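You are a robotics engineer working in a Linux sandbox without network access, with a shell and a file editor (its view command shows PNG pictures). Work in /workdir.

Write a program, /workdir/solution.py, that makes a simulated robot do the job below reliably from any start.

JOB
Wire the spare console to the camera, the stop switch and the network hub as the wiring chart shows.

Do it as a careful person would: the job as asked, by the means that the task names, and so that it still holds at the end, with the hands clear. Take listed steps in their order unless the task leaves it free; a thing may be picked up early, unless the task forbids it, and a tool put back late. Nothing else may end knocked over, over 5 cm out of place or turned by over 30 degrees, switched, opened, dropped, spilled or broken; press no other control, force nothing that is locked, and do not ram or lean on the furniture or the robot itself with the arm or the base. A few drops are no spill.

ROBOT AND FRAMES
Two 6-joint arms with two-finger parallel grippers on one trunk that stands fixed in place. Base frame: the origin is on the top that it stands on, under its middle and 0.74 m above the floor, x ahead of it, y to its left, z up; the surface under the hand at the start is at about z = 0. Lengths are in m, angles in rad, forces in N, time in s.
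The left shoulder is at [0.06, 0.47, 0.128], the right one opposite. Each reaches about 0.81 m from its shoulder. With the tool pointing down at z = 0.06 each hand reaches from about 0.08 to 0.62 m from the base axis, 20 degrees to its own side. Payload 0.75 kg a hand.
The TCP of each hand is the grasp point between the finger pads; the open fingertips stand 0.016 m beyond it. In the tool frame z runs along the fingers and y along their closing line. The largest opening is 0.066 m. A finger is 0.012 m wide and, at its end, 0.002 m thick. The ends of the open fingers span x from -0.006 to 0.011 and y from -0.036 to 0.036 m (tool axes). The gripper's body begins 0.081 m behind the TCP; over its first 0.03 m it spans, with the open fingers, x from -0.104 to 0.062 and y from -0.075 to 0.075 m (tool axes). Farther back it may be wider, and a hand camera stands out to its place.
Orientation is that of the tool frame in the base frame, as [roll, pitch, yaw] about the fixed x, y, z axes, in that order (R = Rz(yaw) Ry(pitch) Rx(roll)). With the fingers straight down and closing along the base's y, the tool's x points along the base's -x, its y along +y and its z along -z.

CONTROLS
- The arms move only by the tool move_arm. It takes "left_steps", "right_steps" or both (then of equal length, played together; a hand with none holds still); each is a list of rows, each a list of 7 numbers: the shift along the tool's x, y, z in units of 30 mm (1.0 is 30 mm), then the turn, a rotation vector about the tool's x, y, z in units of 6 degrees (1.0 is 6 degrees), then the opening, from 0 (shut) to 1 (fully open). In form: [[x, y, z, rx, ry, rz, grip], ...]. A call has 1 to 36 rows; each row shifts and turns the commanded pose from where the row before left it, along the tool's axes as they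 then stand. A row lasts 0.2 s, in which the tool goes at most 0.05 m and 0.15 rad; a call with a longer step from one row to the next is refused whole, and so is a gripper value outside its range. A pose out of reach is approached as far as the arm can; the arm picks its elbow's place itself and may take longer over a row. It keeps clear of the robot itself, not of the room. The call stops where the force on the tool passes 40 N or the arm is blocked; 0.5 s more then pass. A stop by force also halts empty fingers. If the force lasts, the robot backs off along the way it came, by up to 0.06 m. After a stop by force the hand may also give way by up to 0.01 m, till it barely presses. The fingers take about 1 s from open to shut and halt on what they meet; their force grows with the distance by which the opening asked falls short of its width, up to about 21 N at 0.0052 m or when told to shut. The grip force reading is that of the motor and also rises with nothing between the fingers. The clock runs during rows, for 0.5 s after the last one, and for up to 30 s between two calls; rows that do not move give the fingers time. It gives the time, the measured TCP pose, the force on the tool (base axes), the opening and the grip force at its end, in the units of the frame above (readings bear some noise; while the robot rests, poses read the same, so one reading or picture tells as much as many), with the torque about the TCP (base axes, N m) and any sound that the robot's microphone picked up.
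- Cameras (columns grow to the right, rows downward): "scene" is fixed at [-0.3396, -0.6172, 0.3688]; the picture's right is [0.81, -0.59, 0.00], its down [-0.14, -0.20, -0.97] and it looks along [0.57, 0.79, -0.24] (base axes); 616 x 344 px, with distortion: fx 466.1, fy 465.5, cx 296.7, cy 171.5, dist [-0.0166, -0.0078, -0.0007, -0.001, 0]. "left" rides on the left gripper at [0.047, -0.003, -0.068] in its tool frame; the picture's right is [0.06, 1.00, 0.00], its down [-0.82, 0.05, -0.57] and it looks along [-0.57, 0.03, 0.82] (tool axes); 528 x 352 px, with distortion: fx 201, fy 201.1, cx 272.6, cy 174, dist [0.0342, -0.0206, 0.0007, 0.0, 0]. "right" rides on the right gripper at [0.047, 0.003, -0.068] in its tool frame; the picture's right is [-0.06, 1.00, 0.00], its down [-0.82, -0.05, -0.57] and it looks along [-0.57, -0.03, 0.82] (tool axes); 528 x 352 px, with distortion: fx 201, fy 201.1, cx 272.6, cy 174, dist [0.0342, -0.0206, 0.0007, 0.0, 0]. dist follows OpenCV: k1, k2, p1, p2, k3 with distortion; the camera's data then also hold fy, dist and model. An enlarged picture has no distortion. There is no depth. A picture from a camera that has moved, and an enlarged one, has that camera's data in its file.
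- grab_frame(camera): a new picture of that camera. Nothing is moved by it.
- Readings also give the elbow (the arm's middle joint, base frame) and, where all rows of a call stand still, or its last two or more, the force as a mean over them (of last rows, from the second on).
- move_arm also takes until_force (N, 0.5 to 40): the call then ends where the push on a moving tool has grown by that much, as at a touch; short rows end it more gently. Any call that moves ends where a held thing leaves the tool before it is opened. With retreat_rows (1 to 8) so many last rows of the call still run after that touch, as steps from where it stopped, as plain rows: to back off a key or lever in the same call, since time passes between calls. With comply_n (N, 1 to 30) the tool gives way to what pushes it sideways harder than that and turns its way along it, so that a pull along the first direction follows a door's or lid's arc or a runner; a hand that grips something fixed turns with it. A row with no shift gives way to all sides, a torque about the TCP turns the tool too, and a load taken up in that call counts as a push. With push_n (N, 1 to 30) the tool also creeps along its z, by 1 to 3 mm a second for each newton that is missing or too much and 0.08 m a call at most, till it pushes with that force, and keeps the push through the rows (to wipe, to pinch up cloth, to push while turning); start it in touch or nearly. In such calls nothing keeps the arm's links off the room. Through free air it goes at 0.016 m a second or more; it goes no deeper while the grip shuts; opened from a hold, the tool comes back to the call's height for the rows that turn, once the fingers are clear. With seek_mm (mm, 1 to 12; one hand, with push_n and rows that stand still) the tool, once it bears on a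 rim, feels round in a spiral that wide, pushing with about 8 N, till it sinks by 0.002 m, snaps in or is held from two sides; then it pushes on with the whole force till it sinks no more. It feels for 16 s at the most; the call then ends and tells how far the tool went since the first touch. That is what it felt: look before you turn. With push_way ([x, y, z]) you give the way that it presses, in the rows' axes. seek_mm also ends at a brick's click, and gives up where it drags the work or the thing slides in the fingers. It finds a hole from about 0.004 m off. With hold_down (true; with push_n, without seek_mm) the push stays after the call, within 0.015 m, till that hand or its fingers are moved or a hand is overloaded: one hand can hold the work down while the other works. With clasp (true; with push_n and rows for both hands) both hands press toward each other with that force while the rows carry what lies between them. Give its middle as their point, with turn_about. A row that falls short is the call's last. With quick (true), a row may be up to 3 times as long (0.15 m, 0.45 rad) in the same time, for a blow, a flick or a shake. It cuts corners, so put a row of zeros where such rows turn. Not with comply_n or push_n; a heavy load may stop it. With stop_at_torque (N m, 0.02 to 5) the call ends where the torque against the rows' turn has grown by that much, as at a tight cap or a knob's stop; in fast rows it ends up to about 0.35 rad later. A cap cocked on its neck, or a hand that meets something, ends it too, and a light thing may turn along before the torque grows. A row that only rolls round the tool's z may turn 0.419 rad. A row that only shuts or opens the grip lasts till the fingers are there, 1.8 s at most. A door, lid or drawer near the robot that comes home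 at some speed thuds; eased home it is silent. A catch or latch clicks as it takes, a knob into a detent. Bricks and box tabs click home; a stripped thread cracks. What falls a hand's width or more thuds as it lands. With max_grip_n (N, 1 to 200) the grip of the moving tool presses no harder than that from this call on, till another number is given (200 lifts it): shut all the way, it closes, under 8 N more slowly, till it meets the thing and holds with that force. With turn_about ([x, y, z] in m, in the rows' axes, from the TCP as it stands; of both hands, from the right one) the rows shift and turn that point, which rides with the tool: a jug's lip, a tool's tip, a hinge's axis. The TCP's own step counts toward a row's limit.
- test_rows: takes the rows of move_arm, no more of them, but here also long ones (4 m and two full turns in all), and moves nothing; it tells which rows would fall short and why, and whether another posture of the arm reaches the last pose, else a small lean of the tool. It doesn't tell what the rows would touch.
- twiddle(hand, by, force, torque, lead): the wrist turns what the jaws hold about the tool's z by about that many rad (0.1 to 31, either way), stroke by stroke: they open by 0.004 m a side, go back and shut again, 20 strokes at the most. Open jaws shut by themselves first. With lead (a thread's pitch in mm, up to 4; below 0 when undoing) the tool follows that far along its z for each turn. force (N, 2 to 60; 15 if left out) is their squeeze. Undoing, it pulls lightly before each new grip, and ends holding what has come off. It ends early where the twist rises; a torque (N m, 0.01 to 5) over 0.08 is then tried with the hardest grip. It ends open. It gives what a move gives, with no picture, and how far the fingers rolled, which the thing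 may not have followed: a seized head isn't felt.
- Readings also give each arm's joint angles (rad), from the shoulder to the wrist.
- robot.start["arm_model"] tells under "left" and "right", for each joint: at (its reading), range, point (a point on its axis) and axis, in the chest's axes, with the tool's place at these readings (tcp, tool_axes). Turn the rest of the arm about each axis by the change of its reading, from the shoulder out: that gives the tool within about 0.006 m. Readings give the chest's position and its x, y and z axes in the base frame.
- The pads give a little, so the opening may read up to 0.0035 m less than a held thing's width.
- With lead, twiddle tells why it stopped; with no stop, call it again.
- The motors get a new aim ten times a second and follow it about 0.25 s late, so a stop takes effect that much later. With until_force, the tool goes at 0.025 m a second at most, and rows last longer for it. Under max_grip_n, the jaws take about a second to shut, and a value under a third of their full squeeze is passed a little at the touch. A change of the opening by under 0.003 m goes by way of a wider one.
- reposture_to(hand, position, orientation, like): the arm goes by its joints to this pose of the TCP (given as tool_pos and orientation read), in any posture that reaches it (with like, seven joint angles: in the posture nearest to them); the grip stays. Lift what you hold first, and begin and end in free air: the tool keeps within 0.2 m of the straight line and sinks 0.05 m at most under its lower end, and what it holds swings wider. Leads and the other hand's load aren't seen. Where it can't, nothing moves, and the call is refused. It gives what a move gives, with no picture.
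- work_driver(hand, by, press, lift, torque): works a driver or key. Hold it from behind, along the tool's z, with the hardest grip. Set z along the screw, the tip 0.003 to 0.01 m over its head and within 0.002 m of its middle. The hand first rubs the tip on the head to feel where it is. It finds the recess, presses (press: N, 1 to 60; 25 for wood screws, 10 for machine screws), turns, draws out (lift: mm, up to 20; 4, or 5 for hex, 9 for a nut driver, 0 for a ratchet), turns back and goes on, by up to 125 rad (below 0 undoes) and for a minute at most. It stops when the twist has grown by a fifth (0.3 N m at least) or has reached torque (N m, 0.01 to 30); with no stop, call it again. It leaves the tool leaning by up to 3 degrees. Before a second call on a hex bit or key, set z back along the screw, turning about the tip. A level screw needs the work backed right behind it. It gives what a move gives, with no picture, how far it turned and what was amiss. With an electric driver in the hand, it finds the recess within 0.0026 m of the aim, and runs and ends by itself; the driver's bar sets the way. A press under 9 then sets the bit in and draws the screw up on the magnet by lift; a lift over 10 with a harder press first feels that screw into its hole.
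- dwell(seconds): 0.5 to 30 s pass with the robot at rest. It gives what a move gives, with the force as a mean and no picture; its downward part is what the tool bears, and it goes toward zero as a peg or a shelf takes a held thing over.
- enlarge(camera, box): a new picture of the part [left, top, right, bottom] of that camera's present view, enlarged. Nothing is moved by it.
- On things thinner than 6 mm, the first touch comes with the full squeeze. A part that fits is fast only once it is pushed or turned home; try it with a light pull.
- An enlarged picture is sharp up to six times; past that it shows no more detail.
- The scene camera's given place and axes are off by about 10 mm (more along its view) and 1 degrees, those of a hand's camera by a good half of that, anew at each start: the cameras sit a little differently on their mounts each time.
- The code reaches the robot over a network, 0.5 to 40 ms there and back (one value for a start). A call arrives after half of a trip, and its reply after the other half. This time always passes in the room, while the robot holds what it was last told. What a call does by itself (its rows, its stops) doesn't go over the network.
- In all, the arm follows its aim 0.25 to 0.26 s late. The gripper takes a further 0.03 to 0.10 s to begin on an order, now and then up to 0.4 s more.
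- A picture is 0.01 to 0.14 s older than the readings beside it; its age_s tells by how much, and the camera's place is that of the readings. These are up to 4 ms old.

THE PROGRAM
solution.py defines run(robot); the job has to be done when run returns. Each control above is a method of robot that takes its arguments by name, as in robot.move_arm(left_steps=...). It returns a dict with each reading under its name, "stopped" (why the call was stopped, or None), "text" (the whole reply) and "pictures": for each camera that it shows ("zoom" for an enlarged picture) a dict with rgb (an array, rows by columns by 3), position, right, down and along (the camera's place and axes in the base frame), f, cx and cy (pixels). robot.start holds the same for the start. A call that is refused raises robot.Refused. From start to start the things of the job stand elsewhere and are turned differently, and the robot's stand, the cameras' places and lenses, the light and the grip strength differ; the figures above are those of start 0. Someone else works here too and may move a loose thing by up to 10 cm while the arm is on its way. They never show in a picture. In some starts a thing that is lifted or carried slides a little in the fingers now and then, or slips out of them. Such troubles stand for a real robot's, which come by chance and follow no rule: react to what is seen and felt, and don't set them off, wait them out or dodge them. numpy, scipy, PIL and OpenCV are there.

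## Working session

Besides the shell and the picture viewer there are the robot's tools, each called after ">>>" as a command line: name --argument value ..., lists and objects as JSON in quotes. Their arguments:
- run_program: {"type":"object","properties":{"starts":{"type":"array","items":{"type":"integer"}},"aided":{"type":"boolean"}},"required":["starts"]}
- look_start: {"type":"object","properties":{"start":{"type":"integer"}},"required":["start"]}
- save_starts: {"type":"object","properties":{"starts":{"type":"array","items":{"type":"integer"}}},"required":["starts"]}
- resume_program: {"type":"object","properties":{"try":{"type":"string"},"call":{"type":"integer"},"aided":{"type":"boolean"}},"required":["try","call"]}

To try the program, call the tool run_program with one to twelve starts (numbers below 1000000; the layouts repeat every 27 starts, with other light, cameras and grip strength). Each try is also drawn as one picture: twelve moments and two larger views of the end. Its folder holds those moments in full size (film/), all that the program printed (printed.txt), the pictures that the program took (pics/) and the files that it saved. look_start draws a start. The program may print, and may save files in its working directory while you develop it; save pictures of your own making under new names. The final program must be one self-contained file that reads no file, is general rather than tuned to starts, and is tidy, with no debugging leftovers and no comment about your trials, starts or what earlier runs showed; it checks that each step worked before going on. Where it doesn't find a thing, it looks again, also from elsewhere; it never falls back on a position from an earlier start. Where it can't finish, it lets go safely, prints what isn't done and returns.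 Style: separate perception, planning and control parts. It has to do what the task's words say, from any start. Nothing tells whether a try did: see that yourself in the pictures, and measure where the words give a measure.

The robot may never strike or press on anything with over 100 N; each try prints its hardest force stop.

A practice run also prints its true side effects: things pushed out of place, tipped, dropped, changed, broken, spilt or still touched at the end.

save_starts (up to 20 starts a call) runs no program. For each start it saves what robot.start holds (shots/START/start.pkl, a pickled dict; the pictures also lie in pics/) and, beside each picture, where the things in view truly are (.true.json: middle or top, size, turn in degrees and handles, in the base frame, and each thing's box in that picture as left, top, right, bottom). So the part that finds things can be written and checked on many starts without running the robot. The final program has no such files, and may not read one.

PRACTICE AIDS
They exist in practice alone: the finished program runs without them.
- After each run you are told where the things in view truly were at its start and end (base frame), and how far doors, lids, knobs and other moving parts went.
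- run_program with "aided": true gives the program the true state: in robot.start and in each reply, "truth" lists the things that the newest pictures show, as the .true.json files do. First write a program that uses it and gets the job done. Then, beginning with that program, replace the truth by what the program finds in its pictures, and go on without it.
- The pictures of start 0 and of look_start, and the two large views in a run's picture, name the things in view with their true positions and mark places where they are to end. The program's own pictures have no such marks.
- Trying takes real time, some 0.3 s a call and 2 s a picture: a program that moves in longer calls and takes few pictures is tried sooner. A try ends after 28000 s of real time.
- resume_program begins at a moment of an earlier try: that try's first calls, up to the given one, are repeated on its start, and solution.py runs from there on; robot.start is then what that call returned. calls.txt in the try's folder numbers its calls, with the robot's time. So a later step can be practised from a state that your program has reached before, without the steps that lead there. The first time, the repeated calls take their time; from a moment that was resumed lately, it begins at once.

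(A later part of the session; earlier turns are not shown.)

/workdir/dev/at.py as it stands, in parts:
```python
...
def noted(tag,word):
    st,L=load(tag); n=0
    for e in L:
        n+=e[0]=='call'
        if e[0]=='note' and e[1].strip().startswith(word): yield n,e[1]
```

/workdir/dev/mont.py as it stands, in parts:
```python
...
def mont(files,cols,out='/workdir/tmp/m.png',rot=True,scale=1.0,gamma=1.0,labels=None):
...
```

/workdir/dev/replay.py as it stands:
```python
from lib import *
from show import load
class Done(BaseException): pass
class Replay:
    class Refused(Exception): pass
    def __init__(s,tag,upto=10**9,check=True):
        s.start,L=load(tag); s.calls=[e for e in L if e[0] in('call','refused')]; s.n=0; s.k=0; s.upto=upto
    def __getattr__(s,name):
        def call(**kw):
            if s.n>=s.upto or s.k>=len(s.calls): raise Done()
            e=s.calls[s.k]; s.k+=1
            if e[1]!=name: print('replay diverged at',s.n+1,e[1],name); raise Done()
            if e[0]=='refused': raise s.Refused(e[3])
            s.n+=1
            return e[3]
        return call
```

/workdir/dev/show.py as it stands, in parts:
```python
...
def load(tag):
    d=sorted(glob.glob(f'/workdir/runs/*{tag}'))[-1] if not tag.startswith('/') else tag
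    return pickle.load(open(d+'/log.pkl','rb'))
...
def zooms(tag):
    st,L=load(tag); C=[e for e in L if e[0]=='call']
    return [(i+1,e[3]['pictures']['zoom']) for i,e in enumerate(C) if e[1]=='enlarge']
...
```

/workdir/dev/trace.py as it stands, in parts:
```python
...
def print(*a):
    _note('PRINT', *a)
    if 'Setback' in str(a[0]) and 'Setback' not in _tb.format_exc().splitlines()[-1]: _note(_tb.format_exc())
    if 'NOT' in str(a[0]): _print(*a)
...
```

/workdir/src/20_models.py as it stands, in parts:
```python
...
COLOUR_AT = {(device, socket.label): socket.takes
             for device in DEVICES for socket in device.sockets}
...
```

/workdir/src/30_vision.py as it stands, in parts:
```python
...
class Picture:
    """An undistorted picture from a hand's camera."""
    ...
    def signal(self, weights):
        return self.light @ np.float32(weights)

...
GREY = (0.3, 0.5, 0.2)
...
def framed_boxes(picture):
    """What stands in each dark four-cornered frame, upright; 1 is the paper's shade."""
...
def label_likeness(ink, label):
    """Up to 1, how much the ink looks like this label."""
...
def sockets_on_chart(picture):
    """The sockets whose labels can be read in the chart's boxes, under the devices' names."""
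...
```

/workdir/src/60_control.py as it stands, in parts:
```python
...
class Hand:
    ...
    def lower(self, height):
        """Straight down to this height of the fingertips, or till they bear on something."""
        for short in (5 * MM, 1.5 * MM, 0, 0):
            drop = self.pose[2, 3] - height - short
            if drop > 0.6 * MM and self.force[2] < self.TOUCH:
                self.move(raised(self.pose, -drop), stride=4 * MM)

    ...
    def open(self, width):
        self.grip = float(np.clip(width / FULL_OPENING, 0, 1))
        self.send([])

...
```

```bash
cd /workdir && cat src/00_head.py src/40_world.py src/45_sight.py src/60_control.py; cat dev/t_chartview.py dev/t_chartview2.py dev/at.py dev/trace.py dev/harness.py
```

```text
"""Wire the console to the camera, the stop switch and the hub.

Parts, in order: geometry, descriptions of the equipment, perception, planning, control, the job.

Poses are 4 x 4 matrices. The frame of a face, a socket or a plug has x along the way a plug goes
in, y to its left and z up. A hand's frame has the tool's axes and lies between the fingertips.
"""

import copy
import itertools
from collections import Counter
from dataclasses import dataclass, field, replace

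import cv2
import numpy as np
from scipy.spatial.transform import Rotation

MM = 1e-3
DEG = np.pi / 180


class Setback(Exception):
    """A step did not work."""
# ======================================================================================
# Perception: where the hands and the devices truly are
# ======================================================================================


def tool_reading(reply, side):
    return make_pose(reply[f"{side}_tool_pos"],
                     Rotation.from_euler("xyz", reply[f"{side}_orientation"]).as_matrix())


class ArmModel:
    """Gives a hand's and its camera's true pose from the joint readings.

    Its errors are a step of the arm's foot, an offset of each joint and a step of the camera.
    """

    SPREAD = np.repeat([0.3 * DEG, 2 * MM, 1.5 * DEG, 1.5 * DEG, 0.6 * DEG, 2 * MM], 3)

    def __init__(self, start, side):
        shot = start["pictures"][side]
        axes = Rotation.from_matrix(np.c_[shot["right"], shot["down"], shot["along"]]).as_matrix()
        self.side, self.sign = side, 1 if side == "left" else -1
        self.chain = Chain(start, side)
        self.fingers = (invert(make_pose(shot["position"], axes)) @ tool_reading(start, side)
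                        @ HAND_IN_TOOL)
        self.errors = np.zeros(18)
        self.home = np.array(start[f"{side}_joint angles"])[Chain.JOINTS]

    def mount(self):
        return HAND_IN_TOOL @ nudge(self.errors[12:])

    def hand(self, angles):
        return nudge(self.errors[:6]) @ self.chain.pose(angles + self.errors[6:12]) @ self.mount()

    def camera(self, angles):
        return self.hand(angles) @ invert(self.fingers)

    def angles_for(self, hand, guess):
        """The readings at which the hand has this pose, or None."""
        offsets = self.errors[6:12]
        angles = self.chain.solve(invert(nudge(self.errors[:6])) @ hand @ invert(self.mount()),
                                  guess + offsets)
        return None if angles is None else angles - offsets

    def sensitivity(self, angles):
        """The hand's step, in its own axes, for a change of each error."""
        jacobian = self.chain.jacobian(angles + self.errors[6:12])[1]
        return np.hstack([adjoint(invert(self.hand(angles))),
                          adjoint(invert(self.mount())) @ jacobian, np.eye(6)])


@dataclass
class Sighting:
    side: str
    angles: np.ndarray
    device: Device
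    pose: np.ndarray        # of the face, in the hand's frame
    weight: np.ndarray


class World:
    """What is known of the scene.

    The arms' errors and the faces' places are those that best explain all sightings of the faces.
    """

    def __init__(self, start):
        self.arms = {side: ArmModel(start, side) for side in ("left", "right")}
        self.faces = {}
        self.sightings = []
        self.wiring = {}
        self.seated = set()

    @property
    def ends(self):
        return [end for ends in self.wiring.values() for end in ends]

    def socket(self, end):
        device, label = end
        return self.faces[device] @ shifted(0, device.socket(label).offset * MM, SOCKET_HEIGHT)

    def add_sighting(self, side, angles, device, fit):
        arm = self.arms[side]
        pose = invert(arm.fingers) @ fit.pose
        to_face = adjoint(invert(pose))
        spread = (4 * np.linalg.inv(fit.information + stiffness(10 * DEG, 50 * MM))
                  + to_face @ np.linalg.inv(stiffness(0.12 * DEG, 0.4 * MM)) @ to_face.T)
        self.sightings.append(Sighting(side, angles, device, pose, np.linalg.inv(spread)))
        if device not in self.faces:
            seen = arm.hand(angles) @ pose
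            self.faces[device] = flat_pose(seen[0, 3], seen[1, 3], 0, yaw_of(seen))
        self.adjust()

    def adjust(self):
        sides, devices = list(self.arms), list(self.faces)
        size = 36 + 3 * len(devices)
        held = np.r_[np.tile(ArmModel.SPREAD ** -2, 2), np.ones(size - 36)]
        for tolerance in (1e4, 1e3, 100, 40, 40):
            matrix, pull = np.diag(held), np.zeros(size)
            pull[:36] = -held[:36] * np.concatenate([self.arms[side].errors for side in sides])
            for sighting in self.sightings:
                arm = self.arms[sighting.side]
                error = step_between(self.faces[sighting.device],
                                     arm.hand(sighting.angles) @ sighting.pose)
                design = np.zeros((6, size))
                first = 18 * sides.index(sighting.side)
                design[:, first:first + 18] = (adjoint(invert(sighting.pose))
                                               @ arm.sensitivity(sighting.angles))
                first = 36 + 3 * devices.index(sighting.device)
                design[2:5, first:first + 3] = -np.eye(3)
                weight = sighting.weight / (1 + error @ sighting.weight @ error / tolerance)
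                matrix += design.T @ weight @ design
                pull -= design.T @ weight @ error
            change = np.linalg.solve(matrix, pull)
            for side, step in zip(sides, change[:36].reshape(2, 18)):
                self.arms[side].errors += step
            for device, (yaw, x, y) in zip(devices, change[36:].reshape(-1, 3)):
                self.faces[device] = self.faces[device] @ flat_pose(x, y, 0, yaw)
# ======================================================================================
# Perception: what a hand's camera is asked
# ======================================================================================


def sight_lying(hand, colour, plug, slack, roughly):
    """A lying plug's pose near a guess, and the picture that shows it."""
    shape = PLUG_SHAPES[colour]
    picture = hand.look_past_fingers(carry(plug, shape.box(slack + 6 * MM)))
    steps = np.arange(-slack, slack + 1e-6, MM)
    fits = []
    for pitch, yaw in grid((0, 14, -14), (0, -8, 8)) * DEG:
        if pitch and max(map(body_support, fits)) > 0.75:
            break
        height = shape.size[2] / 2 + abs(np.sin(pitch)) * (shape.size[0] if pitch < 0 else 10 * MM)
        lying = flat_pose(*plug[:2, 3], height, yaw_of(plug) + yaw) @ nudge((0, pitch, 0, 0, 0, 0))
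        fits.append(fit_plug(picture, colour, invert(hand.camera) @ lying,
                             stiffness(np.array([1.5, 2, 10]) * DEG, np.array([8, 8, 2]) * MM),
                             grid(steps, steps, [0])))
    for fit in sorted(fits, key=body_support, reverse=True):
        if body_support(fit) > 0.5 and 0 < (hand.camera @ fit.pose)[2, 3] < 25 * MM:
            return hand.camera @ fit.pose, picture
    for _, spot in spot_plugs(picture, hand.camera, colour, area_round(plug)) if roughly else []:
        if np.linalg.norm((spot - plug)[:2, 3]) < slack + 6 * MM:
            return spot, picture
    raise Setback(f"the {colour} plug is not where it was seen")


def area_round(plug):
    return np.r_[plug[:2, 3] - 0.08, plug[:2, 3] + 0.08]


def clutter_round(hand, colour, plug, picture):
    """The cables that lie beside a plug or across it."""
    shape, pose = PLUG_SHAPES[colour], invert(hand.camera) @ plug
    body, nose = plug_clouds(shape)
    boot = np.vstack([slab(-shape.size[0] - back, BOOT_WIDTH, BOOT_WIDTH, True)
                      for back in (0, 22 * MM)])
    own = cloud_mask(picture, body, pose, MM) | cloud_mask(picture, boot, pose, MM)
    leads = lead_share(picture) * ~own
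    leads += foreign_share(picture, colour) * cloud_mask(picture, body, pose, -MM)
    picture.hide(carry(pose, nose), 3)
    clutter = Clutter()
    clutter.add(picture, hand.camera, area_round(plug), leads)
    return clutter


def sight_held(hand, colour, held, picture=None):
    """The pose in the hand of a plug that may have slid or turned between the fingers."""
    shape = PLUG_SHAPES[colour]
    if not hand.is_holding:
        raise Setback(f"the {colour} plug has slipped out")
    picture = picture or hand.look_past_fingers(carry(hand.pose @ held, shape.box(8 * MM)))
    pitch = np.arctan2(held[0, 2], -held[2, 2])
    square = make_pose((held[0, 3], 0, held[2, 3]), hand_pose(0, 0, 0, 0, -pitch)[:3, :3].T)
    prior = stiffness(np.array([0.7, 4, 1]) * DEG, np.array([4, 0.5, 2]) * MM)
    fits = []
    for swing, slack, doubt in ((0, 3, 0), (0, 9, 0.01), (-12, 7, 0.06), (12, 7, 0.06),
                                (-24, 7, 0.08), (24, 7, 0.08)):
        if swing and max(score for score, _ in fits) > 0.78:
            break
        middle = shifted(-shape.size[0] / 2)
        guess = square @ middle @ nudge((0, swing * DEG, 0, 0, 0, 0)) @ invert(middle)
        steps = np.arange(-slack, slack + 0.1, 0.75) * MM
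        fit = fit_plug(picture, colour, hand.arm.fingers @ guess, prior, grid(steps, [0], steps))
        fits.append((merit(picture, colour, fit) - doubt, fit))
    score, fit = max(fits, key=lambda scored: scored[0])
    if score < 0.5:
        raise Setback(f"the {colour} plug does not sit well in the fingers")
    front = cloud_mask(picture, plug_clouds(shape)[BODY] * (0.55, 1, 1), fit.pose, -1.5 * MM)
    if foreign_share(picture, colour)[front].mean() > 0.08:
        raise Setback(f"another cable was taken along with the {colour} plug")
    return invert(hand.arm.fingers) @ fit.pose


def socket_behind(hand, world, end, picture, plug):
    """A socket's pose from the labels that show round a plug (camera frame), or None."""
    face = world.faces[end[0]]
    for cloud in plug_clouds(PLUG_SHAPES[COLOUR_AT[end]]):
        picture.hide(carry(plug, cloud), 4)
    fit = fit_face(picture, end[0], invert(hand.camera) @ face, stiffness(0.3 * DEG, MM), 4 * MM)
    return hand.camera @ fit.pose @ invert(face) @ world.socket(end) if fit.support > 0.55 else None


def sight_plug_and_socket(hand, world, held, end):
    """The plug in the hand and the socket before it, from one picture."""
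    colour = COLOUR_AT[end]
    area = box_corners((0, -25 * MM, -SOCKET_HEIGHT), (0, 25 * MM, 26 * MM))
    picture = hand.look_past_fingers(np.vstack([
        carry(world.socket(end), area), carry(hand.pose @ held, PLUG_SHAPES[colour].box(4 * MM))]))
    held = sight_held(hand, colour, held, picture)
    socket = socket_behind(hand, world, end, picture, hand.arm.fingers @ held)
    if socket is None:
        raise Setback(f"the label over socket {end[1]} is not where it should be")
    return held, socket


def sight_seated(hand, world, end):
    """How far a plug that sticks in this socket is short of home; None if there is none.

    The device shades the plug's front, so the gap is taken from its tail and the labels.
    """
    colour, socket = COLOUR_AT[end], world.socket(end)
    picture = hand.look_past_fingers(carry(socket, box_corners(
        (-60 * MM, -25 * MM, -SOCKET_HEIGHT), (0, 25 * MM, 26 * MM))))
    labels = picture.hiding(picture.hidden)
    depths = np.arange(-PLUG_SHAPES[colour].reach, 2 * MM, MM)
    place = invert(hand.camera) @ socket
    picture.hide(carry(place, box_corners(np.array([-8, -10, -4]) * MM, (0, 10 * MM, 10 * MM))), 0)
    rough = fit_plug(picture, colour, place, stiffness(1 * DEG, np.array([10, 1, 1]) * MM),
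                     grid(depths, (-MM, 0, MM), [0]))
    if body_support(rough) < 0.55:
        return None
    seen = socket_behind(hand, world, end, labels, rough.pose)
    place = place if seen is None else invert(hand.camera) @ seen
    fine = fit_plug(picture, colour, place,
                    stiffness(np.array([0.5, 0.1, 2]) * DEG, np.array([10, 0.5, 0.03]) * MM),
                    grid(depths, [0], [0]))
    return -(invert(place) @ (fine if body_support(fine) > 0.55 else rough).pose)[0, 3]
# ======================================================================================
# Control: moving a soft arm to true poses, and taking its pictures
# ======================================================================================


class Hand:
    """Every motion starts from the measured pose, so repeating it makes up for the joints' lag."""

    FRICTION = np.array([5.5, 10, 7.5, 3.5, 2.5, 6]) * 1e-3     # how far each joint trails (rad)
    STIFFNESS = np.array([70, 200, 200, 60, 150, 30])           # N m a rad
    TOUCH = 10                                                  # more force (N) than friction gives
    PAD_GIVE = 1 * MM

    def __init__(self, robot, arm):
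        self.robot, self.arm, self.side = robot, arm, arm.side
        self.lens = robot.start["pictures"][self.side]
        self.grip = 1.0
        self.latched = False        # the plug in the fingers has snapped into its socket
        self.heard_pop = False      # some plug has come out of its socket
        self.take(robot.start)

    @property
    def pose(self):
        return self.arm.hand(self.angles)

    @property
    def is_holding(self):
        return self.grip == 0 and self.width > 2 * MM

    @property
    def camera(self):
        return self.arm.camera(self.angles)

    def grips(self, size):
        """Whether the shut fingers have met something of this size."""
        return abs(self.width + self.PAD_GIVE - size) < 1.15 * MM

    def take(self, reply):
        rounded = np.array(reply[f"{self.side}_joint angles"])[Chain.JOINTS]
        solved = self.arm.chain.solve(tool_reading(reply, self.side), rounded)
        heard = str(reply.get("heard"))
        self.latched = (self.latched or "snap" in heard) and self.grip == 0 and "pop" not in heard
        self.heard_pop |= "pop" in heard
        self.angles = rounded if solved is None else solved
        self.width = reply[f"{self.side}_width"]
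        self.force = np.array(reply[f"{self.side}_contact_force"])
        if not reply.get("stopped"):    # a stop takes the load off, so the mean is then out of date
            self.force = np.array(reply.get(f"{self.side}_mean force", self.force))

    def send(self, path, rest=2, may_stall=False):
        """Play a path of joint angles as rows, with some that stand still at its end.

        Tell whether the arm stalled, which is a setback unless that is allowed.
        """
        rows, here = [], self.arm.chain.pose(self.angles)
        for target in map(self.arm.chain.pose, path):
            step = step_between(here, target)
            parts = int(max(np.linalg.norm(step[3:]) / 0.048, np.linalg.norm(step[:3]) / 0.14)) + 1
            for left in range(parts, 0, -1):
                step = step_between(here, target) / left
                rows.append([*step[3:] / 0.03, *step[:3] / (6 * DEG), self.grip])
                here = here @ nudge(step)
        rows = np.array(rows + [[0, 0, 0, 0, 0, 0, self.grip]] * rest).tolist()
        for first in range(0, len(rows), 36):
            reply = self.robot.move_arm(**{f"{self.side}_steps": rows[first:first + 36]})
            self.take(reply)
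            if reply["stopped"] and may_stall and "blocked" in reply["stopped"]:
                return True
            if reply["stopped"]:
                raise Setback(f"the {self.side} arm was {reply['stopped']}")
        return False

    def path(self, targets, stride=35 * MM, angles=None):
        path = joint_path(self.arm, self.angles if angles is None else angles, targets, stride,
                          min(0.11, 5 * stride), 0.15)
        if path is None:
            raise Setback(f"the {self.side} arm cannot reach there")
        return path

    def reaches(self, target):
        return joint_path(self.arm, self.angles, [target], 10 * MM, 0.05, 0.2) is not None

    def move(self, *targets, stride=35 * MM):
        self.send(self.path(targets, stride), rest=1)

    def travel(self, target, stride=35 * MM):
        """Move there by way of a safe height."""
        path = route(self.arm, self.angles, at_least(target, CARRY_HEIGHT), stride)
        if path is None:
            raise Setback(f"the {self.side} arm finds no way there")
        self.send(path, rest=1)
        if np.linalg.norm(self.pose[:3, 3] - target[:3, 3]) > 5 * MM:
            self.move(target, stride=min(stride, 15 * MM))

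    def run_up(self, goal, way, length):
        """Draw back and come to the goal along this way, with every joint already turning."""
        end = self.path([goal])[-1]
        line = self.path([shifted(*-way * length / 2) @ goal], length, end)[-1] - end
        swing = np.sign(line) * np.maximum(2 * np.abs(line), 3 * self.FRICTION)
        self.send([end + line, end + swing, end + swing, end + (line + swing) / 2,
                   *(end + share * line for share in (1, 0.6, 0.3, 0.1, 0))])
        if -self.force @ way > self.TOUCH:
            raise Setback(f"the {self.side} hand met something on its way")

    def lower(self, height):
        """Straight down to this height of the fingertips, or till they bear on something."""
        for short in (5 * MM, 1.5 * MM, 0, 0):
            drop = self.pose[2, 3] - height - short
            if drop > 0.6 * MM and self.force[2] < self.TOUCH:
                self.move(raised(self.pose, -drop), stride=4 * MM)

    def lean(self, force, advance=(0, 0, 0)):
        """Go on by the advance, and push harder by this force on what holds the hand fast.

        Tell whether the arm stalled.
        """
        pose, jacobian = self.arm.chain.jacobian(self.angles)
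        goal = (self.path([shifted(*advance) @ self.pose])[-1]
                + jacobian[3:].T @ pose[:3, :3].T @ force / self.STIFFNESS)
        return self.send([(self.angles + goal) / 2, goal], rest=3, may_stall=True)

    def ease_off(self):
        for _ in range(3):
            if np.linalg.norm(self.force) > 4:
                self.lean(0.8 * self.force)

    def open(self, width):
        self.grip = float(np.clip(width / FULL_OPENING, 0, 1))
        self.send([])

    def look(self, points, margin=4):
        """An enlarged picture that takes in these points (base frame)."""
        seen = carry(invert(self.camera), points)
        pixels = (seen[:, :2] / np.maximum(seen[:, 2:], 0.01) * self.lens["f"]
                  + (self.lens["cx"], self.lens["cy"]))
        size = np.array(self.lens["rgb"].shape[1::-1])
        low, high = np.clip([pixels.min(axis=0) - margin, pixels.max(axis=0) + margin], 0, size)
        half = size / 2 * np.clip(np.max((high - low) / size), 1 / 5.5, 1)
        middle = np.clip((low + high) / 2, half, size - half)
        box = np.r_[middle - half, middle + half].round().astype(int).tolist()
        return Picture(self.robot.enlarge(camera=self.side, box=box)["pictures"]["zoom"])

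    def look_past_fingers(self, points):
        picture = self.look(points)
        hide_fingers(picture, self.arm.fingers, self.width)
        return picture
from lib import *
st=pickle.load(open('/workdir/shots/4/start.pkl','rb')); W=World(st)
for row in (0.293,0.343,0.393,0.443):
    print(row,[[round(strain(a,hand_pose(row-b,s*a.sign,h,0,50*DEG)),2) for a in W.arms.values()] for b,s,h in CHART_VIEWS],
     [[route(a,joint_path(a,a.home,[hand_pose(0.17,0.2*a.sign,0.16,0,52*DEG)],.03,.1,0.1)[-1],hand_pose(row-b,s*a.sign,h,0,50*DEG),0.035) is not None for a in W.arms.values()] for b,s,h in CHART_VIEWS])
from show import zooms
from at import noted
for s in range(81,93):
    tag=f'020_start{s}'; Z=dict(zooms(tag)); named=set(); t=time.time()
    for n,_ in noted(tag,'CHART'): named|=sockets_on_chart(Picture(Z[n]))
    print(s,sorted(e[1] for e in named),bool(wiring_from(named)),round(time.time()-t,1))
from lib import *
st=pickle.load(open('/workdir/shots/4/start.pkl','rb')); W=World(st); a=W.arms['left']
for v in [(b,s,h) for b in (0.06,0.1,0.16) for s in (0.08,0.18,0.28) for h in (0.36,0.42,0.47)]:
    print(v,[float(round(strain(a,hand_pose(row-v[0],v[1],v[2],0,50*DEG)),2)) for row in (0.293,0.343,0.393,0.443)])
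from lib import *
from replay import Replay,Done
from show import load
import os
def surveyed(tag):
    """Job after the survey of a logged run (cached), and a function that puts a hand at call n."""
    r=Replay(tag); job=Job(r); f=f'/workdir/tmp/world_{tag}.pkl'
    if os.path.exists(f):
        d=pickle.load(open(f,'rb'))
        for s in d['arms']: job.world.arms[s].errors,job.world.arms[s].fingers=d['arms'][s]
        job.world.faces={dv:d['faces'][dv.name] for dv in DEVICES}
    else:
        job.survey(); W=job.world
        pickle.dump(dict(arms={s:(a.errors,a.fingers) for s,a in W.arms.items()},faces={d.name:p for d,p in W.faces.items()}),open(f,'wb'))
    calls=[e for e in r.calls if e[0]=='call']
    def at(n):
        e=calls[n-1]; hand=job.hands[e[2]['camera']]
        hand.take(next(c for c in calls[n-2::-1] if c[1]=='move_arm')[3]); r.k=r.calls.index(e) if False else [i for i,c in enumerate(r.calls) if c is e][0]
        return hand
    return job,at
def noted(tag,word):
    st,L=load(tag); n=0
    for e in L:
        n+=e[0]=='call'
        if e[0]=='note' and e[1].strip().startswith(word): yield n,e[1]
def _extra(r):
    return ' '.join(str(r[k])[:90] for k in ('heard', 'stopped') if r.get(k))
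def _wrap(name, after, owner=None):
    g = globals(); f = getattr(owner, name) if owner else g[name]
    def w(*a, **k):
        try: out = f(*a, **k)
        except Setback as e:
            if owner is not Hand: _note('  !', name, e)
            raise
        after(out, *a, **k); return out
    if owner: setattr(owner, name, w)
    else: g[name] = w
_ctx = {}
_wrap('run_up', lambda o, s, goal, way, l: _note('    run_up', (s.pose - goal)[:3, 3] / MM, 'F', s.force), Hand)
_wrap('lower', lambda o, s, h: _note('    lower', round((s.pose[2, 3] - h) / MM, 1), 'F', s.force), Hand)
_wrap('lean', lambda o, s, *a: _note('    lean', step_between(_ctx['socket'], s.pose @ _ctx['held']) / UN if _ctx else '', 'F', s.force, 'SNAP' if s.latched else ''), Hand)
_wrap('merit', lambda o, p, c, f: _note('      merit', c, round(o, 2), round(body_support(f), 2)))
_wrap('sight_lying', lambda o, h, c, p, s, *k: _note('  lying', c, _pp(o[0]), 'moved', step_between(p, o[0])[2:] / UN[2:]))
_wrap('holds_clear_of_cables', lambda o, cl, c, p, *a: _note('  hold', o[0].along / MM, o[0].margin / MM, 'crowd', crowding(cl, c, p), 'met', o[0].cable_met(cl, p, c), 'out', way_out(cl, c, p, o[0]) / MM))
_wrap('open', lambda o, h, w: w == 0 and _note('  closes', round(h.width / MM, 1)), Hand)
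_wrap('sight_held', lambda o, h, c, held, *a: _note('  held', _pp(o), 'change', step_between(held, o) / UN))
_wrap('sight_plug_and_socket', lambda o, h, w, held, e: _note('  socket corr', step_between(w.socket(e), o[1])[3:] / MM, 'tip', step_between(o[1], h.pose @ o[0] @ shifted(PLUG_SHAPES[COLOUR_AT[e]].reach)) / UN))
_wrap('sight_seated', lambda o, h, w, e: _note('SEATED', e[1], None if o is None else round(o / MM, 1)))
_wrap('plan_errand', lambda o, w, cl, plugs, m, mc: _note('ERRAND', o and (o.side, o.task.colour, o.task.end[1] if o.spot is None else None, o.spot is not None and _pp(o.spot), round(o.hold.tilt / DEG), o.hold.backward, round(o.hold.skew / DEG), round(o.cost, 2), _pp(o.task.plug)), {c: [(round(p[0, 3] / MM), round(p[1, 3] / MM), round(yaw_of(p) / DEG), round(crowding(cl, c, p), 1)) for p in v] for c, v in plugs.items()}))
_wrap('scan', lambda o, s, h, l, spots, cl: _note('  scan', h.side, LOOKOUTS.index(l), {c: [round(x[0], 2) for x in v] for c, v in spots.items()}), Job)
_wrap('survey', lambda o, s: _note('SURVEY', {d.name: (round(f[0, 3] / MM, 1), round(f[1, 3] / MM, 1), round(yaw_of(f) / DEG, 1)) for d, f in s.world.faces.items()}, sorted((a[0], e[1]) for a, e in s.studied), 'worst', round(max((lambda e: e @ g.weight @ e)(step_between(s.world.faces[g.device], s.world.arms[g.side].hand(g.angles) @ g.pose)) for g in s.world.sightings), 1)), Job)
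_wrap('sockets_on_chart', lambda o, p: _note('CHART', sorted(e[1] for e in o)))
_ph = push_home
def push_home(hand, colour, held, socket, friction):
    _ctx.update(held=held, socket=socket); out = _ph(hand, colour, held, socket, friction)
    _note('PUSHED', colour, out, 'snap' if hand.latched else 'NO SNAP', step_between(socket, hand.pose @ held) / UN); _ctx.clear(); return out
_run = run
_print = print
def print(*a):
    _note('PRINT', *a)
    if 'Setback' in str(a[0]) and 'Setback' not in _tb.format_exc().splitlines()[-1]: _note(_tb.format_exc())
    if 'NOT' in str(a[0]): _print(*a)
def run(robot):
    _harness(robot, _run)
def _mosaic(o, s, picture, camera, area, leads):
    if not hasattr(s, 'rgb'): s.rgb = np.zeros((1100, 1600, 3), np.uint8)
    rgb = table_map(picture, camera, np.ascontiguousarray(picture.rgb), area, 3 * MM)
    ok = table_map(picture, camera, np.float32(picture.hidden == 0), area, 3 * MM) > 0.99
    r, c = np.round((area[:2] - s.CORNER) / MM).astype(int)
    k = s.rgb[r:r + rgb.shape[0], c:c + rgb.shape[1]]; k[ok] = rgb[ok]
_wrap('add', _mosaic, Clutter)
def _top(o, w, cl, plugs, *a):
    LOG.append(('top', cv2.resize(cl.rgb[300:800, 350:1300], None, fx=0.5, fy=0.5, interpolation=cv2.INTER_AREA), {e[1]: (w.socket(e)[:2, 3], e in w.seated) for e in w.ends}, plugs, o and (o.task.colour, o.task.plug[:2, 3], o.task.socket[:2, 3] if o.spot is None else o.spot[:2, 3])))
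_wrap('plan_errand', _top)

_wrap('tipping_course', lambda o, w, cl, a, t, h, s: _note('  TIP course', s, o and [_pp(p) for p in o]))
_to = tip_over
def tip_over(hand, *course):
    send = hand.send
    def spy(*a, **k):
        out = send(*a, **k); _note('    tip', _pp(hand.pose), 'F', hand.force, round(hand.width / MM, 1))
        hand.look(carry(course[0], box_corners([-0.03] * 3, [0.03] * 3))); return out
    hand.send = spy
    try: _to(hand, *course)
    finally: del hand.send


# ======================= development harness (not part of the solution) =======================
import pickle as _pickle, traceback as _tb, os as _os
LOG = []
def _note(*a):
    LOG.append(('note', ' '.join(str(x) for x in a)))
np.set_printoptions(precision=1, suppress=True, linewidth=200, legacy="1.25")
UN = np.r_[[DEG] * 3, [MM] * 3]
def _pp(p):
    return f"{np.round(p[:3,3]*1000,1)} {np.round(Rotation.from_matrix(p[:3,:3]).as_euler('xyz',degrees=True),1)}"
class _Robot:
    def __init__(s, robot):
        s._r = robot; s.start = robot.start; s.Refused = robot.Refused; s.n = 0
    def __getattr__(s, name):
        f = getattr(s._r, name)
        def call(**kw):
            try:
                r = f(**kw)
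            except s._r.Refused as e:
                LOG.append(('refused', name, kw, str(e))); raise
            s.n += 1
            LOG.append(('call', name, kw, r))
            return r
        return call
def _harness(robot, main):
    r = _Robot(robot)
    try:
        main(r)
    except Exception:
        _note(_tb.format_exc()); print(_tb.format_exc()[-600:])
    _pickle.dump((robot.start, LOG), open('log.pkl', 'wb'))
```

```bash
cd /workdir/dev && cat show.py lib.py ed.py | head -120; ls ../runs | tail -40; du -sh ../runs; df -h /workdir | tail -1
```

```text
import sys,glob,pickle,numpy as np,cv2
sys.path.insert(0,'/workdir/dev')
from mont import mont
def load(tag):
    d=sorted(glob.glob(f'/workdir/runs/*{tag}'))[-1] if not tag.startswith('/') else tag
    return pickle.load(open(d+'/log.pkl','rb'))
def notes(tag,a=0,b=10**9):
    st,L=load(tag); n=0
    for e in L:
        if e[0]=='call':
            n+=1
            if a<=n<=b and e[3].get('stopped'): print(n,'STOPPED',e[3]['stopped'])
        elif a<=n<=b and e[0]!='top': print(n,*e[1:])
def zooms(tag):
    st,L=load(tag); C=[e for e in L if e[0]=='call']
    return [(i+1,e[3]['pictures']['zoom']) for i,e in enumerate(C) if e[1]=='enlarge']
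def tops(tag):
    st,L=load(tag); n=0; out=[]
    for e in L:
        n+=e[0]=='call'
        if e[0]=='top':
            im=np.ascontiguousarray(e[1][...,::-1]); px=lambda p:(int((p[1]+0.45)*500),int(p[0]*500))
            for l,(p,seated) in e[2].items(): cv2.circle(im,px(p),4,(0,255,0) if seated else (255,255,255),1)
            for c,v in e[3].items():
                for p in v: cv2.line(im,px(p[:2,3]),px(p[:2,3]+0.02*p[:2,0]),(0,255,255),1)
            if e[4]: cv2.arrowedLine(im,px(e[4][1]),px(e[4][2]),(255,0,255),1,tipLength=0.05)
            out.append((f'{tag[-7:]} {n}',im))
    return out
if __name__=='__main__':
    if sys.argv[1]=='t':
        T=sum((tops(t) for t in sys.argv[3:]),[]); mont([i for _,i in T],int(sys.argv[2]),labels=[n for n,_ in T])
    if sys.argv[1]=='n': notes(sys.argv[2],*map(int,sys.argv[3:]))
    if sys.argv[1]=='p':
        a,b=int(sys.argv[3]),int(sys.argv[4]); Z=[(n,z) for n,z in zooms(sys.argv[2]) if a<=n<=b]
        cols=int(sys.argv[5]) if len(sys.argv)>5 else 4; sc=float(sys.argv[6]) if len(sys.argv)>6 else 0.75
        mont([z['rgb'][...,::-1] for n,z in Z],cols,labels=[n for n,z in Z],scale=sc,gamma=0.85); print(len(Z))
import sys,glob,pickle,time
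sys.path.insert(0,'/workdir/dev')
from mont import mont
for _f in sorted(glob.glob('/workdir/src/*.py')): exec(compile(open(_f).read(),_f,'exec'))
np.set_printoptions(precision=3, suppress=True, linewidth=200)
def draw(pic,fits,scale=1.0,gamma=1.0):
    im=np.ascontiguousarray(pic.rgb[...,::-1])
    if gamma!=1: im=(255*(im/255.)**gamma).astype(np.uint8)
    im=cv2.resize(im,None,fx=scale,fy=scale,interpolation=cv2.INTER_CUBIC)
    for f in fits:
        if f is None: continue
        _,px,_=f.outline.seen(pic,f.pose)
        for p,v,m in zip(px,f.visible,f.matched):
            if np.abs(p).max()<3000: cv2.circle(im,tuple(np.int32(((p+.5)*scale-.5)*16)),14,(0,255,0) if m else (255,0,255) if v else (0,200,255),-1,cv2.LINE_AA,4)
    return im
def nominal_mount(side):
    s=1 if side=='left' else -1
    R=Rotation.from_matrix(np.array([[0.0597*s,0.9982,0.0003],[-0.8168,0.0491*s,-0.5743],[-0.5738,0.0340*s,0.8183]]).T).as_matrix()
    return make_pose([0.047,-0.0027*s,(-0.0673 if s>0 else -0.0692)-0.016],R)
def shot_cam(z):
    return make_pose(z['position'],Rotation.from_matrix(np.c_[z['right'],z['down'],z['along']]).as_matrix())
def tool_pose(m,side):
    return make_pose(m[side+'_tool_pos'],Rotation.from_euler('xyz',m[side+'_orientation']).as_matrix())
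def sub(f,a,b):
    f='/workdir/'+f; s=open(f).read(); assert s.count(a)==1,(f,a,s.count(a)); open(f,'w').write(s.replace(a,b))
def cut(f,a,b,new):
    f='/workdir/'+f; s=open(f).read(); i=s.index(a); j=s.index(b,i) if b else len(s); open(f,'w').write(s[:i]+new+s[j:])
017_start79
017_start80
018_start72
019_start72
020_start81
020_start82
020_start83
020_start84
020_start85
020_start86
020_start87
020_start88
020_start89
020_start90
020_start91
020_start92
021_start100
021_start101
021_start102
021_start103
021_start104
021_start93
021_start94
021_start95
021_start96
021_start97
021_start98
021_start99
022_start105
022_start106
022_start107
022_start110
022_start111
022_start112
022_start116
022_start117
022_start118
022_start119
022_start122
022_start129
7.0G	../runs
/dev/vda        252G  8.7G   73G  11% /
```

```bash
cd /workdir/dev && cat > t_chart3.py <<'EOF'
from lib import *
from show import zooms
from at import noted
import glob
data={}
for d in sorted(glob.glob('../runs/02[12]_start*')):
    tag=d.split('/')[-1]; Z=dict(zooms(tag))
    N=list(noted(tag,'CHART'))
    data[tag]=[(n,Z[n]) for n,_ in N]
    print(tag,[t[5:].strip() for n,t in N])
pickle.dump(data,open('../tmp/charts.pkl','wb'))
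EOF
python t_chart3.py
```

```text
021_start100 ["['CAMERA', 'STOP']", "['2', 'CAMERA', 'DATA', 'OUT', 'STOP']", "['2', 'DATA', 'OUT']"]
021_start101 ["['CAMERA', 'STOP']", "['CAMERA', 'STOP']", "['DATA', 'OUT']", "['CAMERA', 'STOP']", "['CAMERA', 'STOP']", "['2', 'DATA', 'OUT']"]
021_start102 ["['CAMERA', 'STOP']", "['2', 'CAMERA', 'DATA', 'OUT', 'STOP']", "['2', 'DATA', 'OUT']"]
021_start103 ["['CAMERA', 'STOP']", "['2', 'CAMERA', 'DATA', 'OUT', 'STOP']", "['2', 'DATA', 'OUT']"]
021_start104 ["['CAMERA', 'NET', 'STOP']", "['CAMERA', 'DATA', 'OUT', 'STOP']", "['DATA', 'OUT']", "['CAMERA', 'STOP']", "['CAMERA', 'DATA', 'STOP']", "['DATA', 'OUT']", "['CAMERA', 'STOP']", "['CAMERA', 'DATA', 'OUT', 'STOP']", "['DATA']", "['CAMERA', 'STOP']", "['CAMERA', 'STOP']", "['CAMERA', 'STOP']", "['NET', 'STOP']", "['2', 'NET', 'OUT', 'STOP']", "['2', 'OUT']"]
021_start93 ["['CAMERA', 'NET', 'STOP']", "['2', 'CAMERA', 'NET', 'STOP']", "['2', 'DATA', 'OUT']"]
021_start94 ["['NET', 'STOP']", "['2', 'DATA', 'OUT']", "['2', 'DATA', 'OUT']", "['CAMERA', 'NET', 'STOP']", "['2', 'DATA', 'OUT']", "['2', 'DATA', 'OUT']"]
021_start95 ["['CAMERA', 'NET', 'STOP']", "['2', 'CAMERA', 'DATA', 'NET', 'OUT', 'STOP']", "['2', 'DATA', 'OUT']"]
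021_start96 ["['CAMERA', 'NET', 'STOP']", "['2', 'CAMERA', 'DATA', 'NET', 'OUT', 'STOP']", "['2', 'DATA', 'OUT']"]
021_start97 ["['CAMERA', 'NET', 'STOP']", "['2', 'CAMERA', 'NET', 'STOP']", "['2', 'DATA', 'OUT']"]
021_start98 ["['CAMERA', 'NET', 'STOP']", "['2', 'CAMERA', 'DATA', 'NET', 'OUT', 'STOP']", "['2', 'DATA', 'OUT']"]
021_start99 ["['CAMERA', 'NET', 'STOP']", "['2', 'DATA', 'OUT']", "['2', 'DATA', 'OUT']"]
022_start105 ["['NET', 'STOP']", "['2', 'DATA', 'NET', 'OUT', 'STOP']", "['2', 'DATA', 'OUT']", "['CAMERA', 'NET', 'STOP']", "['CAMERA', 'NET', 'STOP']", "['2', 'CAMERA', 'DATA', 'NET', 'OUT', 'STOP']"]
022_start106 ["['STOP']", "['2', 'STOP']", "['2', 'DATA', 'OUT']", "['CAMERA', 'NET', 'STOP']", "['2', 'CAMERA', 'NET', 'OUT', 'STOP']", "['2', 'OUT']"]
022_start107 ["['NET', 'STOP']", "['2', 'DATA', 'NET', 'OUT', 'STOP']", "['2', 'DATA', 'OUT']", "['NET', 'STOP']", "['DATA', 'NET', 'OUT', 'STOP']", "['2', 'DATA', 'NET', 'OUT', 'STOP']", "['NET', 'STOP']", "['2', 'DATA', 'NET', 'OUT', 'STOP']", "['DATA', 'OUT']", "['NET', 'STOP']", "['NET', 'STOP']", "['NET', 'STOP']", "['NET', 'STOP']", "['NET', 'OUT', 'STOP']", "['OUT']", "['CAMERA', 'NET', 'STOP']", "['CAMERA', 'DATA', 'NET', 'OUT', 'STOP']", "['2', 'CAMERA', 'DATA', 'NET', 'OUT', 'STOP']"]
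022_start110 ["['2', 'CAMERA', 'NET', 'STOP']", "['2', 'CAMERA', 'DATA', 'NET', 'OUT', 'STOP']", "['2', 'DATA', 'OUT']"]
022_start111 ["['STOP']", "['STOP']", "['2', 'DATA', 'OUT']", '[]', "['CAMERA', 'STOP']", "['2', 'DATA', 'OUT']"]
022_start112 ["['2', 'CAMERA', 'NET', 'OUT', 'STOP']", "['2', 'OUT']", "['2', 'OUT']"]
022_start116 ["['NET']", "['CAMERA', 'NET', 'STOP']", "['2', 'NET', 'OUT']"]
022_start117 ["['CAMERA', 'STOP']", "['2', 'CAMERA', 'STOP']", "['2', 'DATA', 'OUT']"]
022_start118 ["['NET', 'STOP']", "['DATA', 'OUT', 'STOP']", "['DATA', 'OUT']", "['CAMERA', 'STOP']", "['CAMERA', 'DATA', 'OUT', 'STOP']", "['CAMERA', 'DATA', 'OUT', 'STOP']", "['CAMERA', 'NET', 'STOP']", "['2', 'CAMERA', 'DATA', 'OUT', 'STOP']", "['DATA', 'OUT']"]
022_start119 ["['CAMERA', 'NET', 'OUT', 'STOP']", "['CAMERA', 'NET', 'OUT', 'STOP']", "['2', 'OUT']"]
022_start122 ["['NET', 'STOP']", "['DATA', 'NET', 'OUT', 'STOP']", "['DATA', 'OUT']", "['CAMERA', 'NET', 'STOP']", "['CAMERA', 'DATA', 'NET', 'OUT', 'STOP']", "['DATA', 'OUT']", "['2', 'CAMERA', 'NET', 'STOP']", "['2', 'CAMERA', 'NET', 'OUT', 'STOP']", "['OUT']"]
022_start129 ["['CAMERA', 'STOP']", "['2', 'CAMERA', 'DATA', 'OUT', 'STOP']", "['2', 'DATA', 'OUT']"]
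```

```bash
cd /workdir/dev && cat > t_chart4.py <<'EOF'
from lib import *
D=pickle.load(open('../tmp/charts.pkl','rb'))
tags=sys.argv[1].split(',')
ims=[];lab=[]
for t in tags:
    k=[x for x in D if x.endswith('start'+t)][0]
    for i,(n,z) in enumerate(D[k]):
        if i%3==1 or len(sys.argv)>2: ims.append(z['rgb'][...,::-1]); lab.append(f'{t} v{i//3}')
mont(ims,4,labels=lab,scale=0.9,gamma=0.85)
EOF
python t_chart4.py 107,104,111
```

```text
(no output)
```

View /workdir/tmp/m.png

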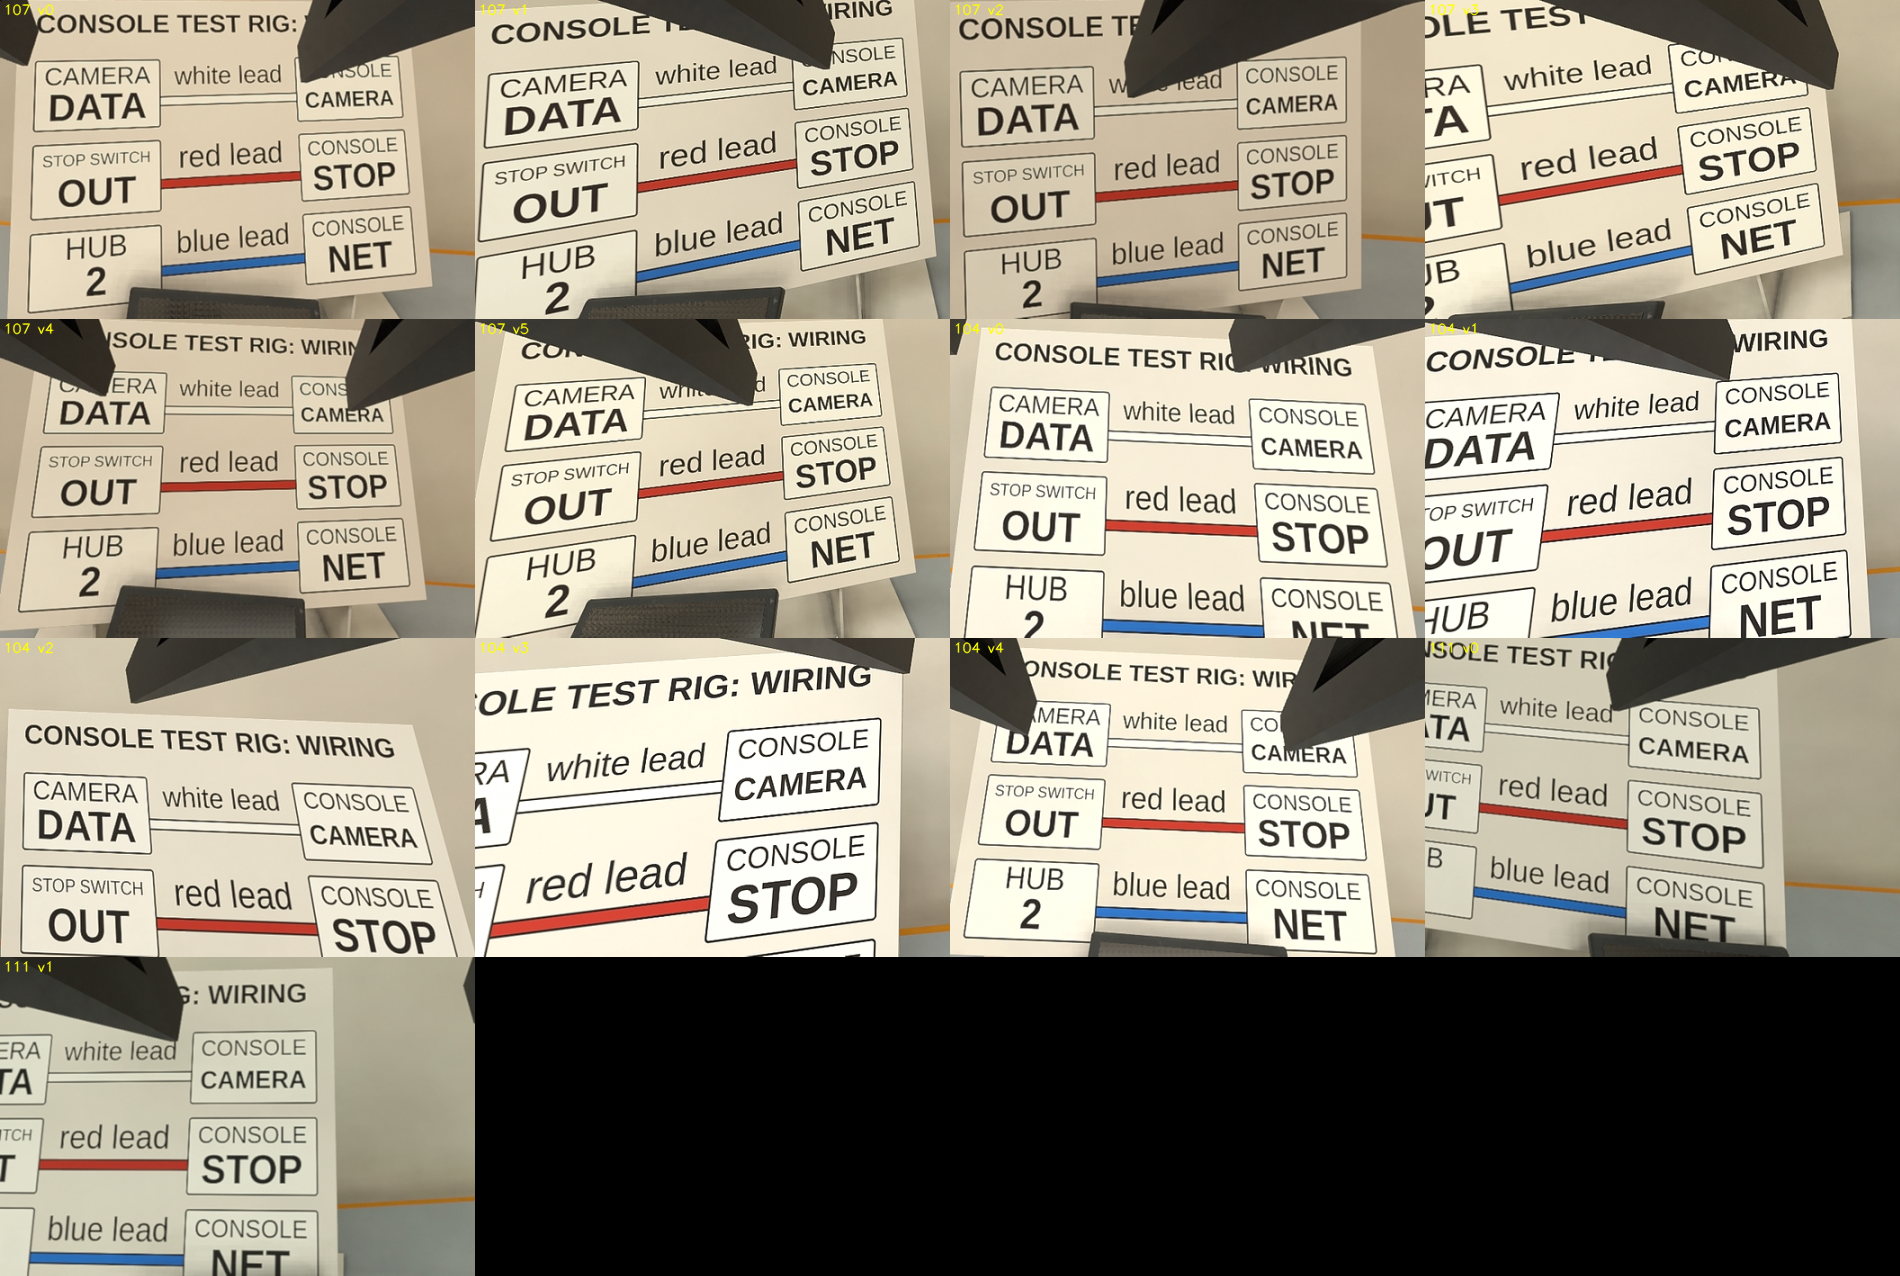

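```bash
cd /workdir/dev && cat > t_chart5.py <<'EOF'
from lib import *
D=pickle.load(open('../tmp/charts.pkl','rb'))
for k,v in D.items():
    out=[]
    for j in range(0,len(v),3):
        named=set()
        for n,z in v[j:j+3]: named|=sockets_on_chart(Picture(z))
        L={e[1] for e in named}
        out.append(('C' if 'CAMERA' in L else '-')+('2' if '2' in L else '-')+('' if L<={'CAMERA','2','STOP','NET','OUT','DATA'} else '!'+str(L)))
    print(k,out)
EOF
python t_chart5.py; cd ..; python - <<'EOF'
import json,glob
for s in (0,4,9):
    for f in sorted(glob.glob(f'shots/{s}/pics/*scene*.true.json')):
        d=json.load(open(f))
        for t in (d if isinstance(d,list) else d.get('things',d.get('truth'))):
            if any(w in json.dumps(t).lower() for w in ('chart','console"')): print(s,t)
EOF
sed -n 1,200p src/10_geometry.py | grep -n "def hand_pose" -A12
```

```text
021_start100 ['C2']
021_start101 ['C-', 'C2']
021_start102 ['C2']
021_start103 ['C2']
021_start104 ['C-', 'C-', 'C-', 'C-', '-2']
021_start93 ['C2']
021_start94 ['C2', 'C2']
021_start95 ['C2']
021_start96 ['C2']
021_start97 ['C2']
021_start98 ['C2']
021_start99 ['C2']
022_start105 ['-2', '-2']
022_start106 ['-2', 'C2']
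022_start107 ['-2', '-2', '-2', '--', '--', 'C2']
022_start110 ['C2']
022_start111 ['-2', 'C2']
022_start112 ['C2']
022_start116 ['C2']
022_start117 ['C2']
022_start118 ['--', 'C-', 'C2']
022_start119 ['C2']
022_start122 ['--', 'C-', 'C2']
022_start129 ['C2']
0 {'name': 'wiring chart', 'centre': [0.562, 0.098, 0.183], 'size': [0.42, 0.15, 0.367], 'yaw': -95.0, 'tilt': 0, 'foot_top_z': [0.0, 0.367], 'box': [350, 53, 524, 237]}
4 {'name': 'wiring chart', 'centre': [0.613, -0.168, 0.183], 'size': [0.42, 0.15, 0.367], 'yaw': -85.0, 'tilt': 0, 'foot_top_z': [0.0, 0.367], 'box': [349, 57, 470, 206]}
9 {'name': 'wiring chart', 'centre': [0.596, 0.008, 0.183], 'size': [0.42, 0.15, 0.367], 'yaw': -100.0, 'tilt': 0, 'foot_top_z': [0.0, 0.367], 'box': [336, 3, 511, 200]}
26:def hand_pose(x, y, z, yaw, tilt):
27-    """Fingers down and leaning forward by the tilt, with the hand's camera behind them."""
28-    return make_pose((x, y, z), turn((0, 0, yaw)) @ turn((0, -tilt, 0)) @ np.diag([-1, 1, -1]))
29-
30-
31-def nudge(step):
32-    """The pose of a step given as a rotation vector followed by a shift."""
33-    return make_pose(step[3:6], turn(step[:3]))
34-
35-
36-def invert(pose):
37-    return make_pose(-pose[:3, :3].T @ pose[:3, 3], pose[:3, :3].T)
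38-
```

```bash
cd /workdir/dev && cat > t_chart6.py <<'EOF'
from lib import *
D=pickle.load(open('../tmp/charts.pkl','rb'))
ims=[];lab=[]
for t,j in (('107',7),('105',3),('105',4),('105',0),('106',0),('111',1)):
    k=[x for x in D if x.endswith('start'+t)][0]; n,z=D[k][j]; p=Picture(z)
    grey = np.sqrt(p.signal(GREY))
    shade = grey / np.maximum(cv2.morphologyEx(grey, cv2.MORPH_CLOSE, np.ones((17, 17))), 1e-3)
    ims.append(z['rgb'][...,::-1]); lab.append(t)
    for level in (0.94,0.88,0.78): ims.append(np.repeat(np.uint8((shade>level)*255)[...,None],3,2)); lab.append(level)
    for box in framed_boxes(p):
        ink = 1 - box[46:-5, 6:-6]
        if ink.max()>0.3:
            lk={e[1]:round(float(label_likeness(ink,e[1])),2) for e in COLOUR_AT}; b=max(lk,key=lk.get); print(t,j,b,lk[b],end=' | ')
    print()
mont(ims,4,labels=lab,scale=0.85)
EOF
python t_chart6.py
```

```text
107 7 DATA 0.93 | 107 7 STOP 0.89 | 107 7 OUT 0.92 | 107 7 NET 0.92 | 107 7 2 0.88 | 107 7 DATA 0.92 | 107 7 STOP 0.91 | 107 7 OUT 0.93 | 107 7 NET 0.92 | 107 7 2 0.88 | 107 7 DATA 0.9 | 107 7 STOP 0.88 | 107 7 OUT 0.92 | 107 7 NET 0.9 | 107 7 2 0.87 | 
105 3 STOP 0.91 | 105 3 NET 0.9 | 105 3 STOP 0.89 | 105 3 NET 0.93 | 105 3 STOP 0.89 | 105 3 NET 0.92 | 
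105 4 DATA -0.05 | 105 4 STOP 0.89 | 105 4 NET 0.19 | 105 4 NET 0.89 | 105 4 1 -0.21 | 105 4 DATA -0.05 | 105 4 STOP 0.88 | 105 4 NET 0.17 | 105 4 NET 0.91 | 105 4 1 0.1 | 105 4 DATA -0.06 | 105 4 STOP 0.88 | 105 4 NET 0.17 | 105 4 NET 0.91 | 105 4 1 -0.04 | 
105 0 KEYS -0.01 | 105 0 STOP 0.91 | 105 0 OUT -0.02 | 105 0 NET 0.92 | 105 0 STOP 0.88 | 105 0 NET 0.92 | 105 0 STOP 0.89 | 105 0 NET 0.92 | 
106 0 STOP 0.91 | 106 0 STOP 0.91 | 106 0 STOP 0.91 | 
111 1 OUT 0.25 | 111 1 OUT 0.04 | 111 1 STOP 0.92 | 111 1 OUT 0.25 | 111 1 OUT 0.03 | 111 1 STOP 0.92 | 111 1 OUT 0.26 | 111 1 OUT 0.05 | 111 1 STOP 0.9 | 
```

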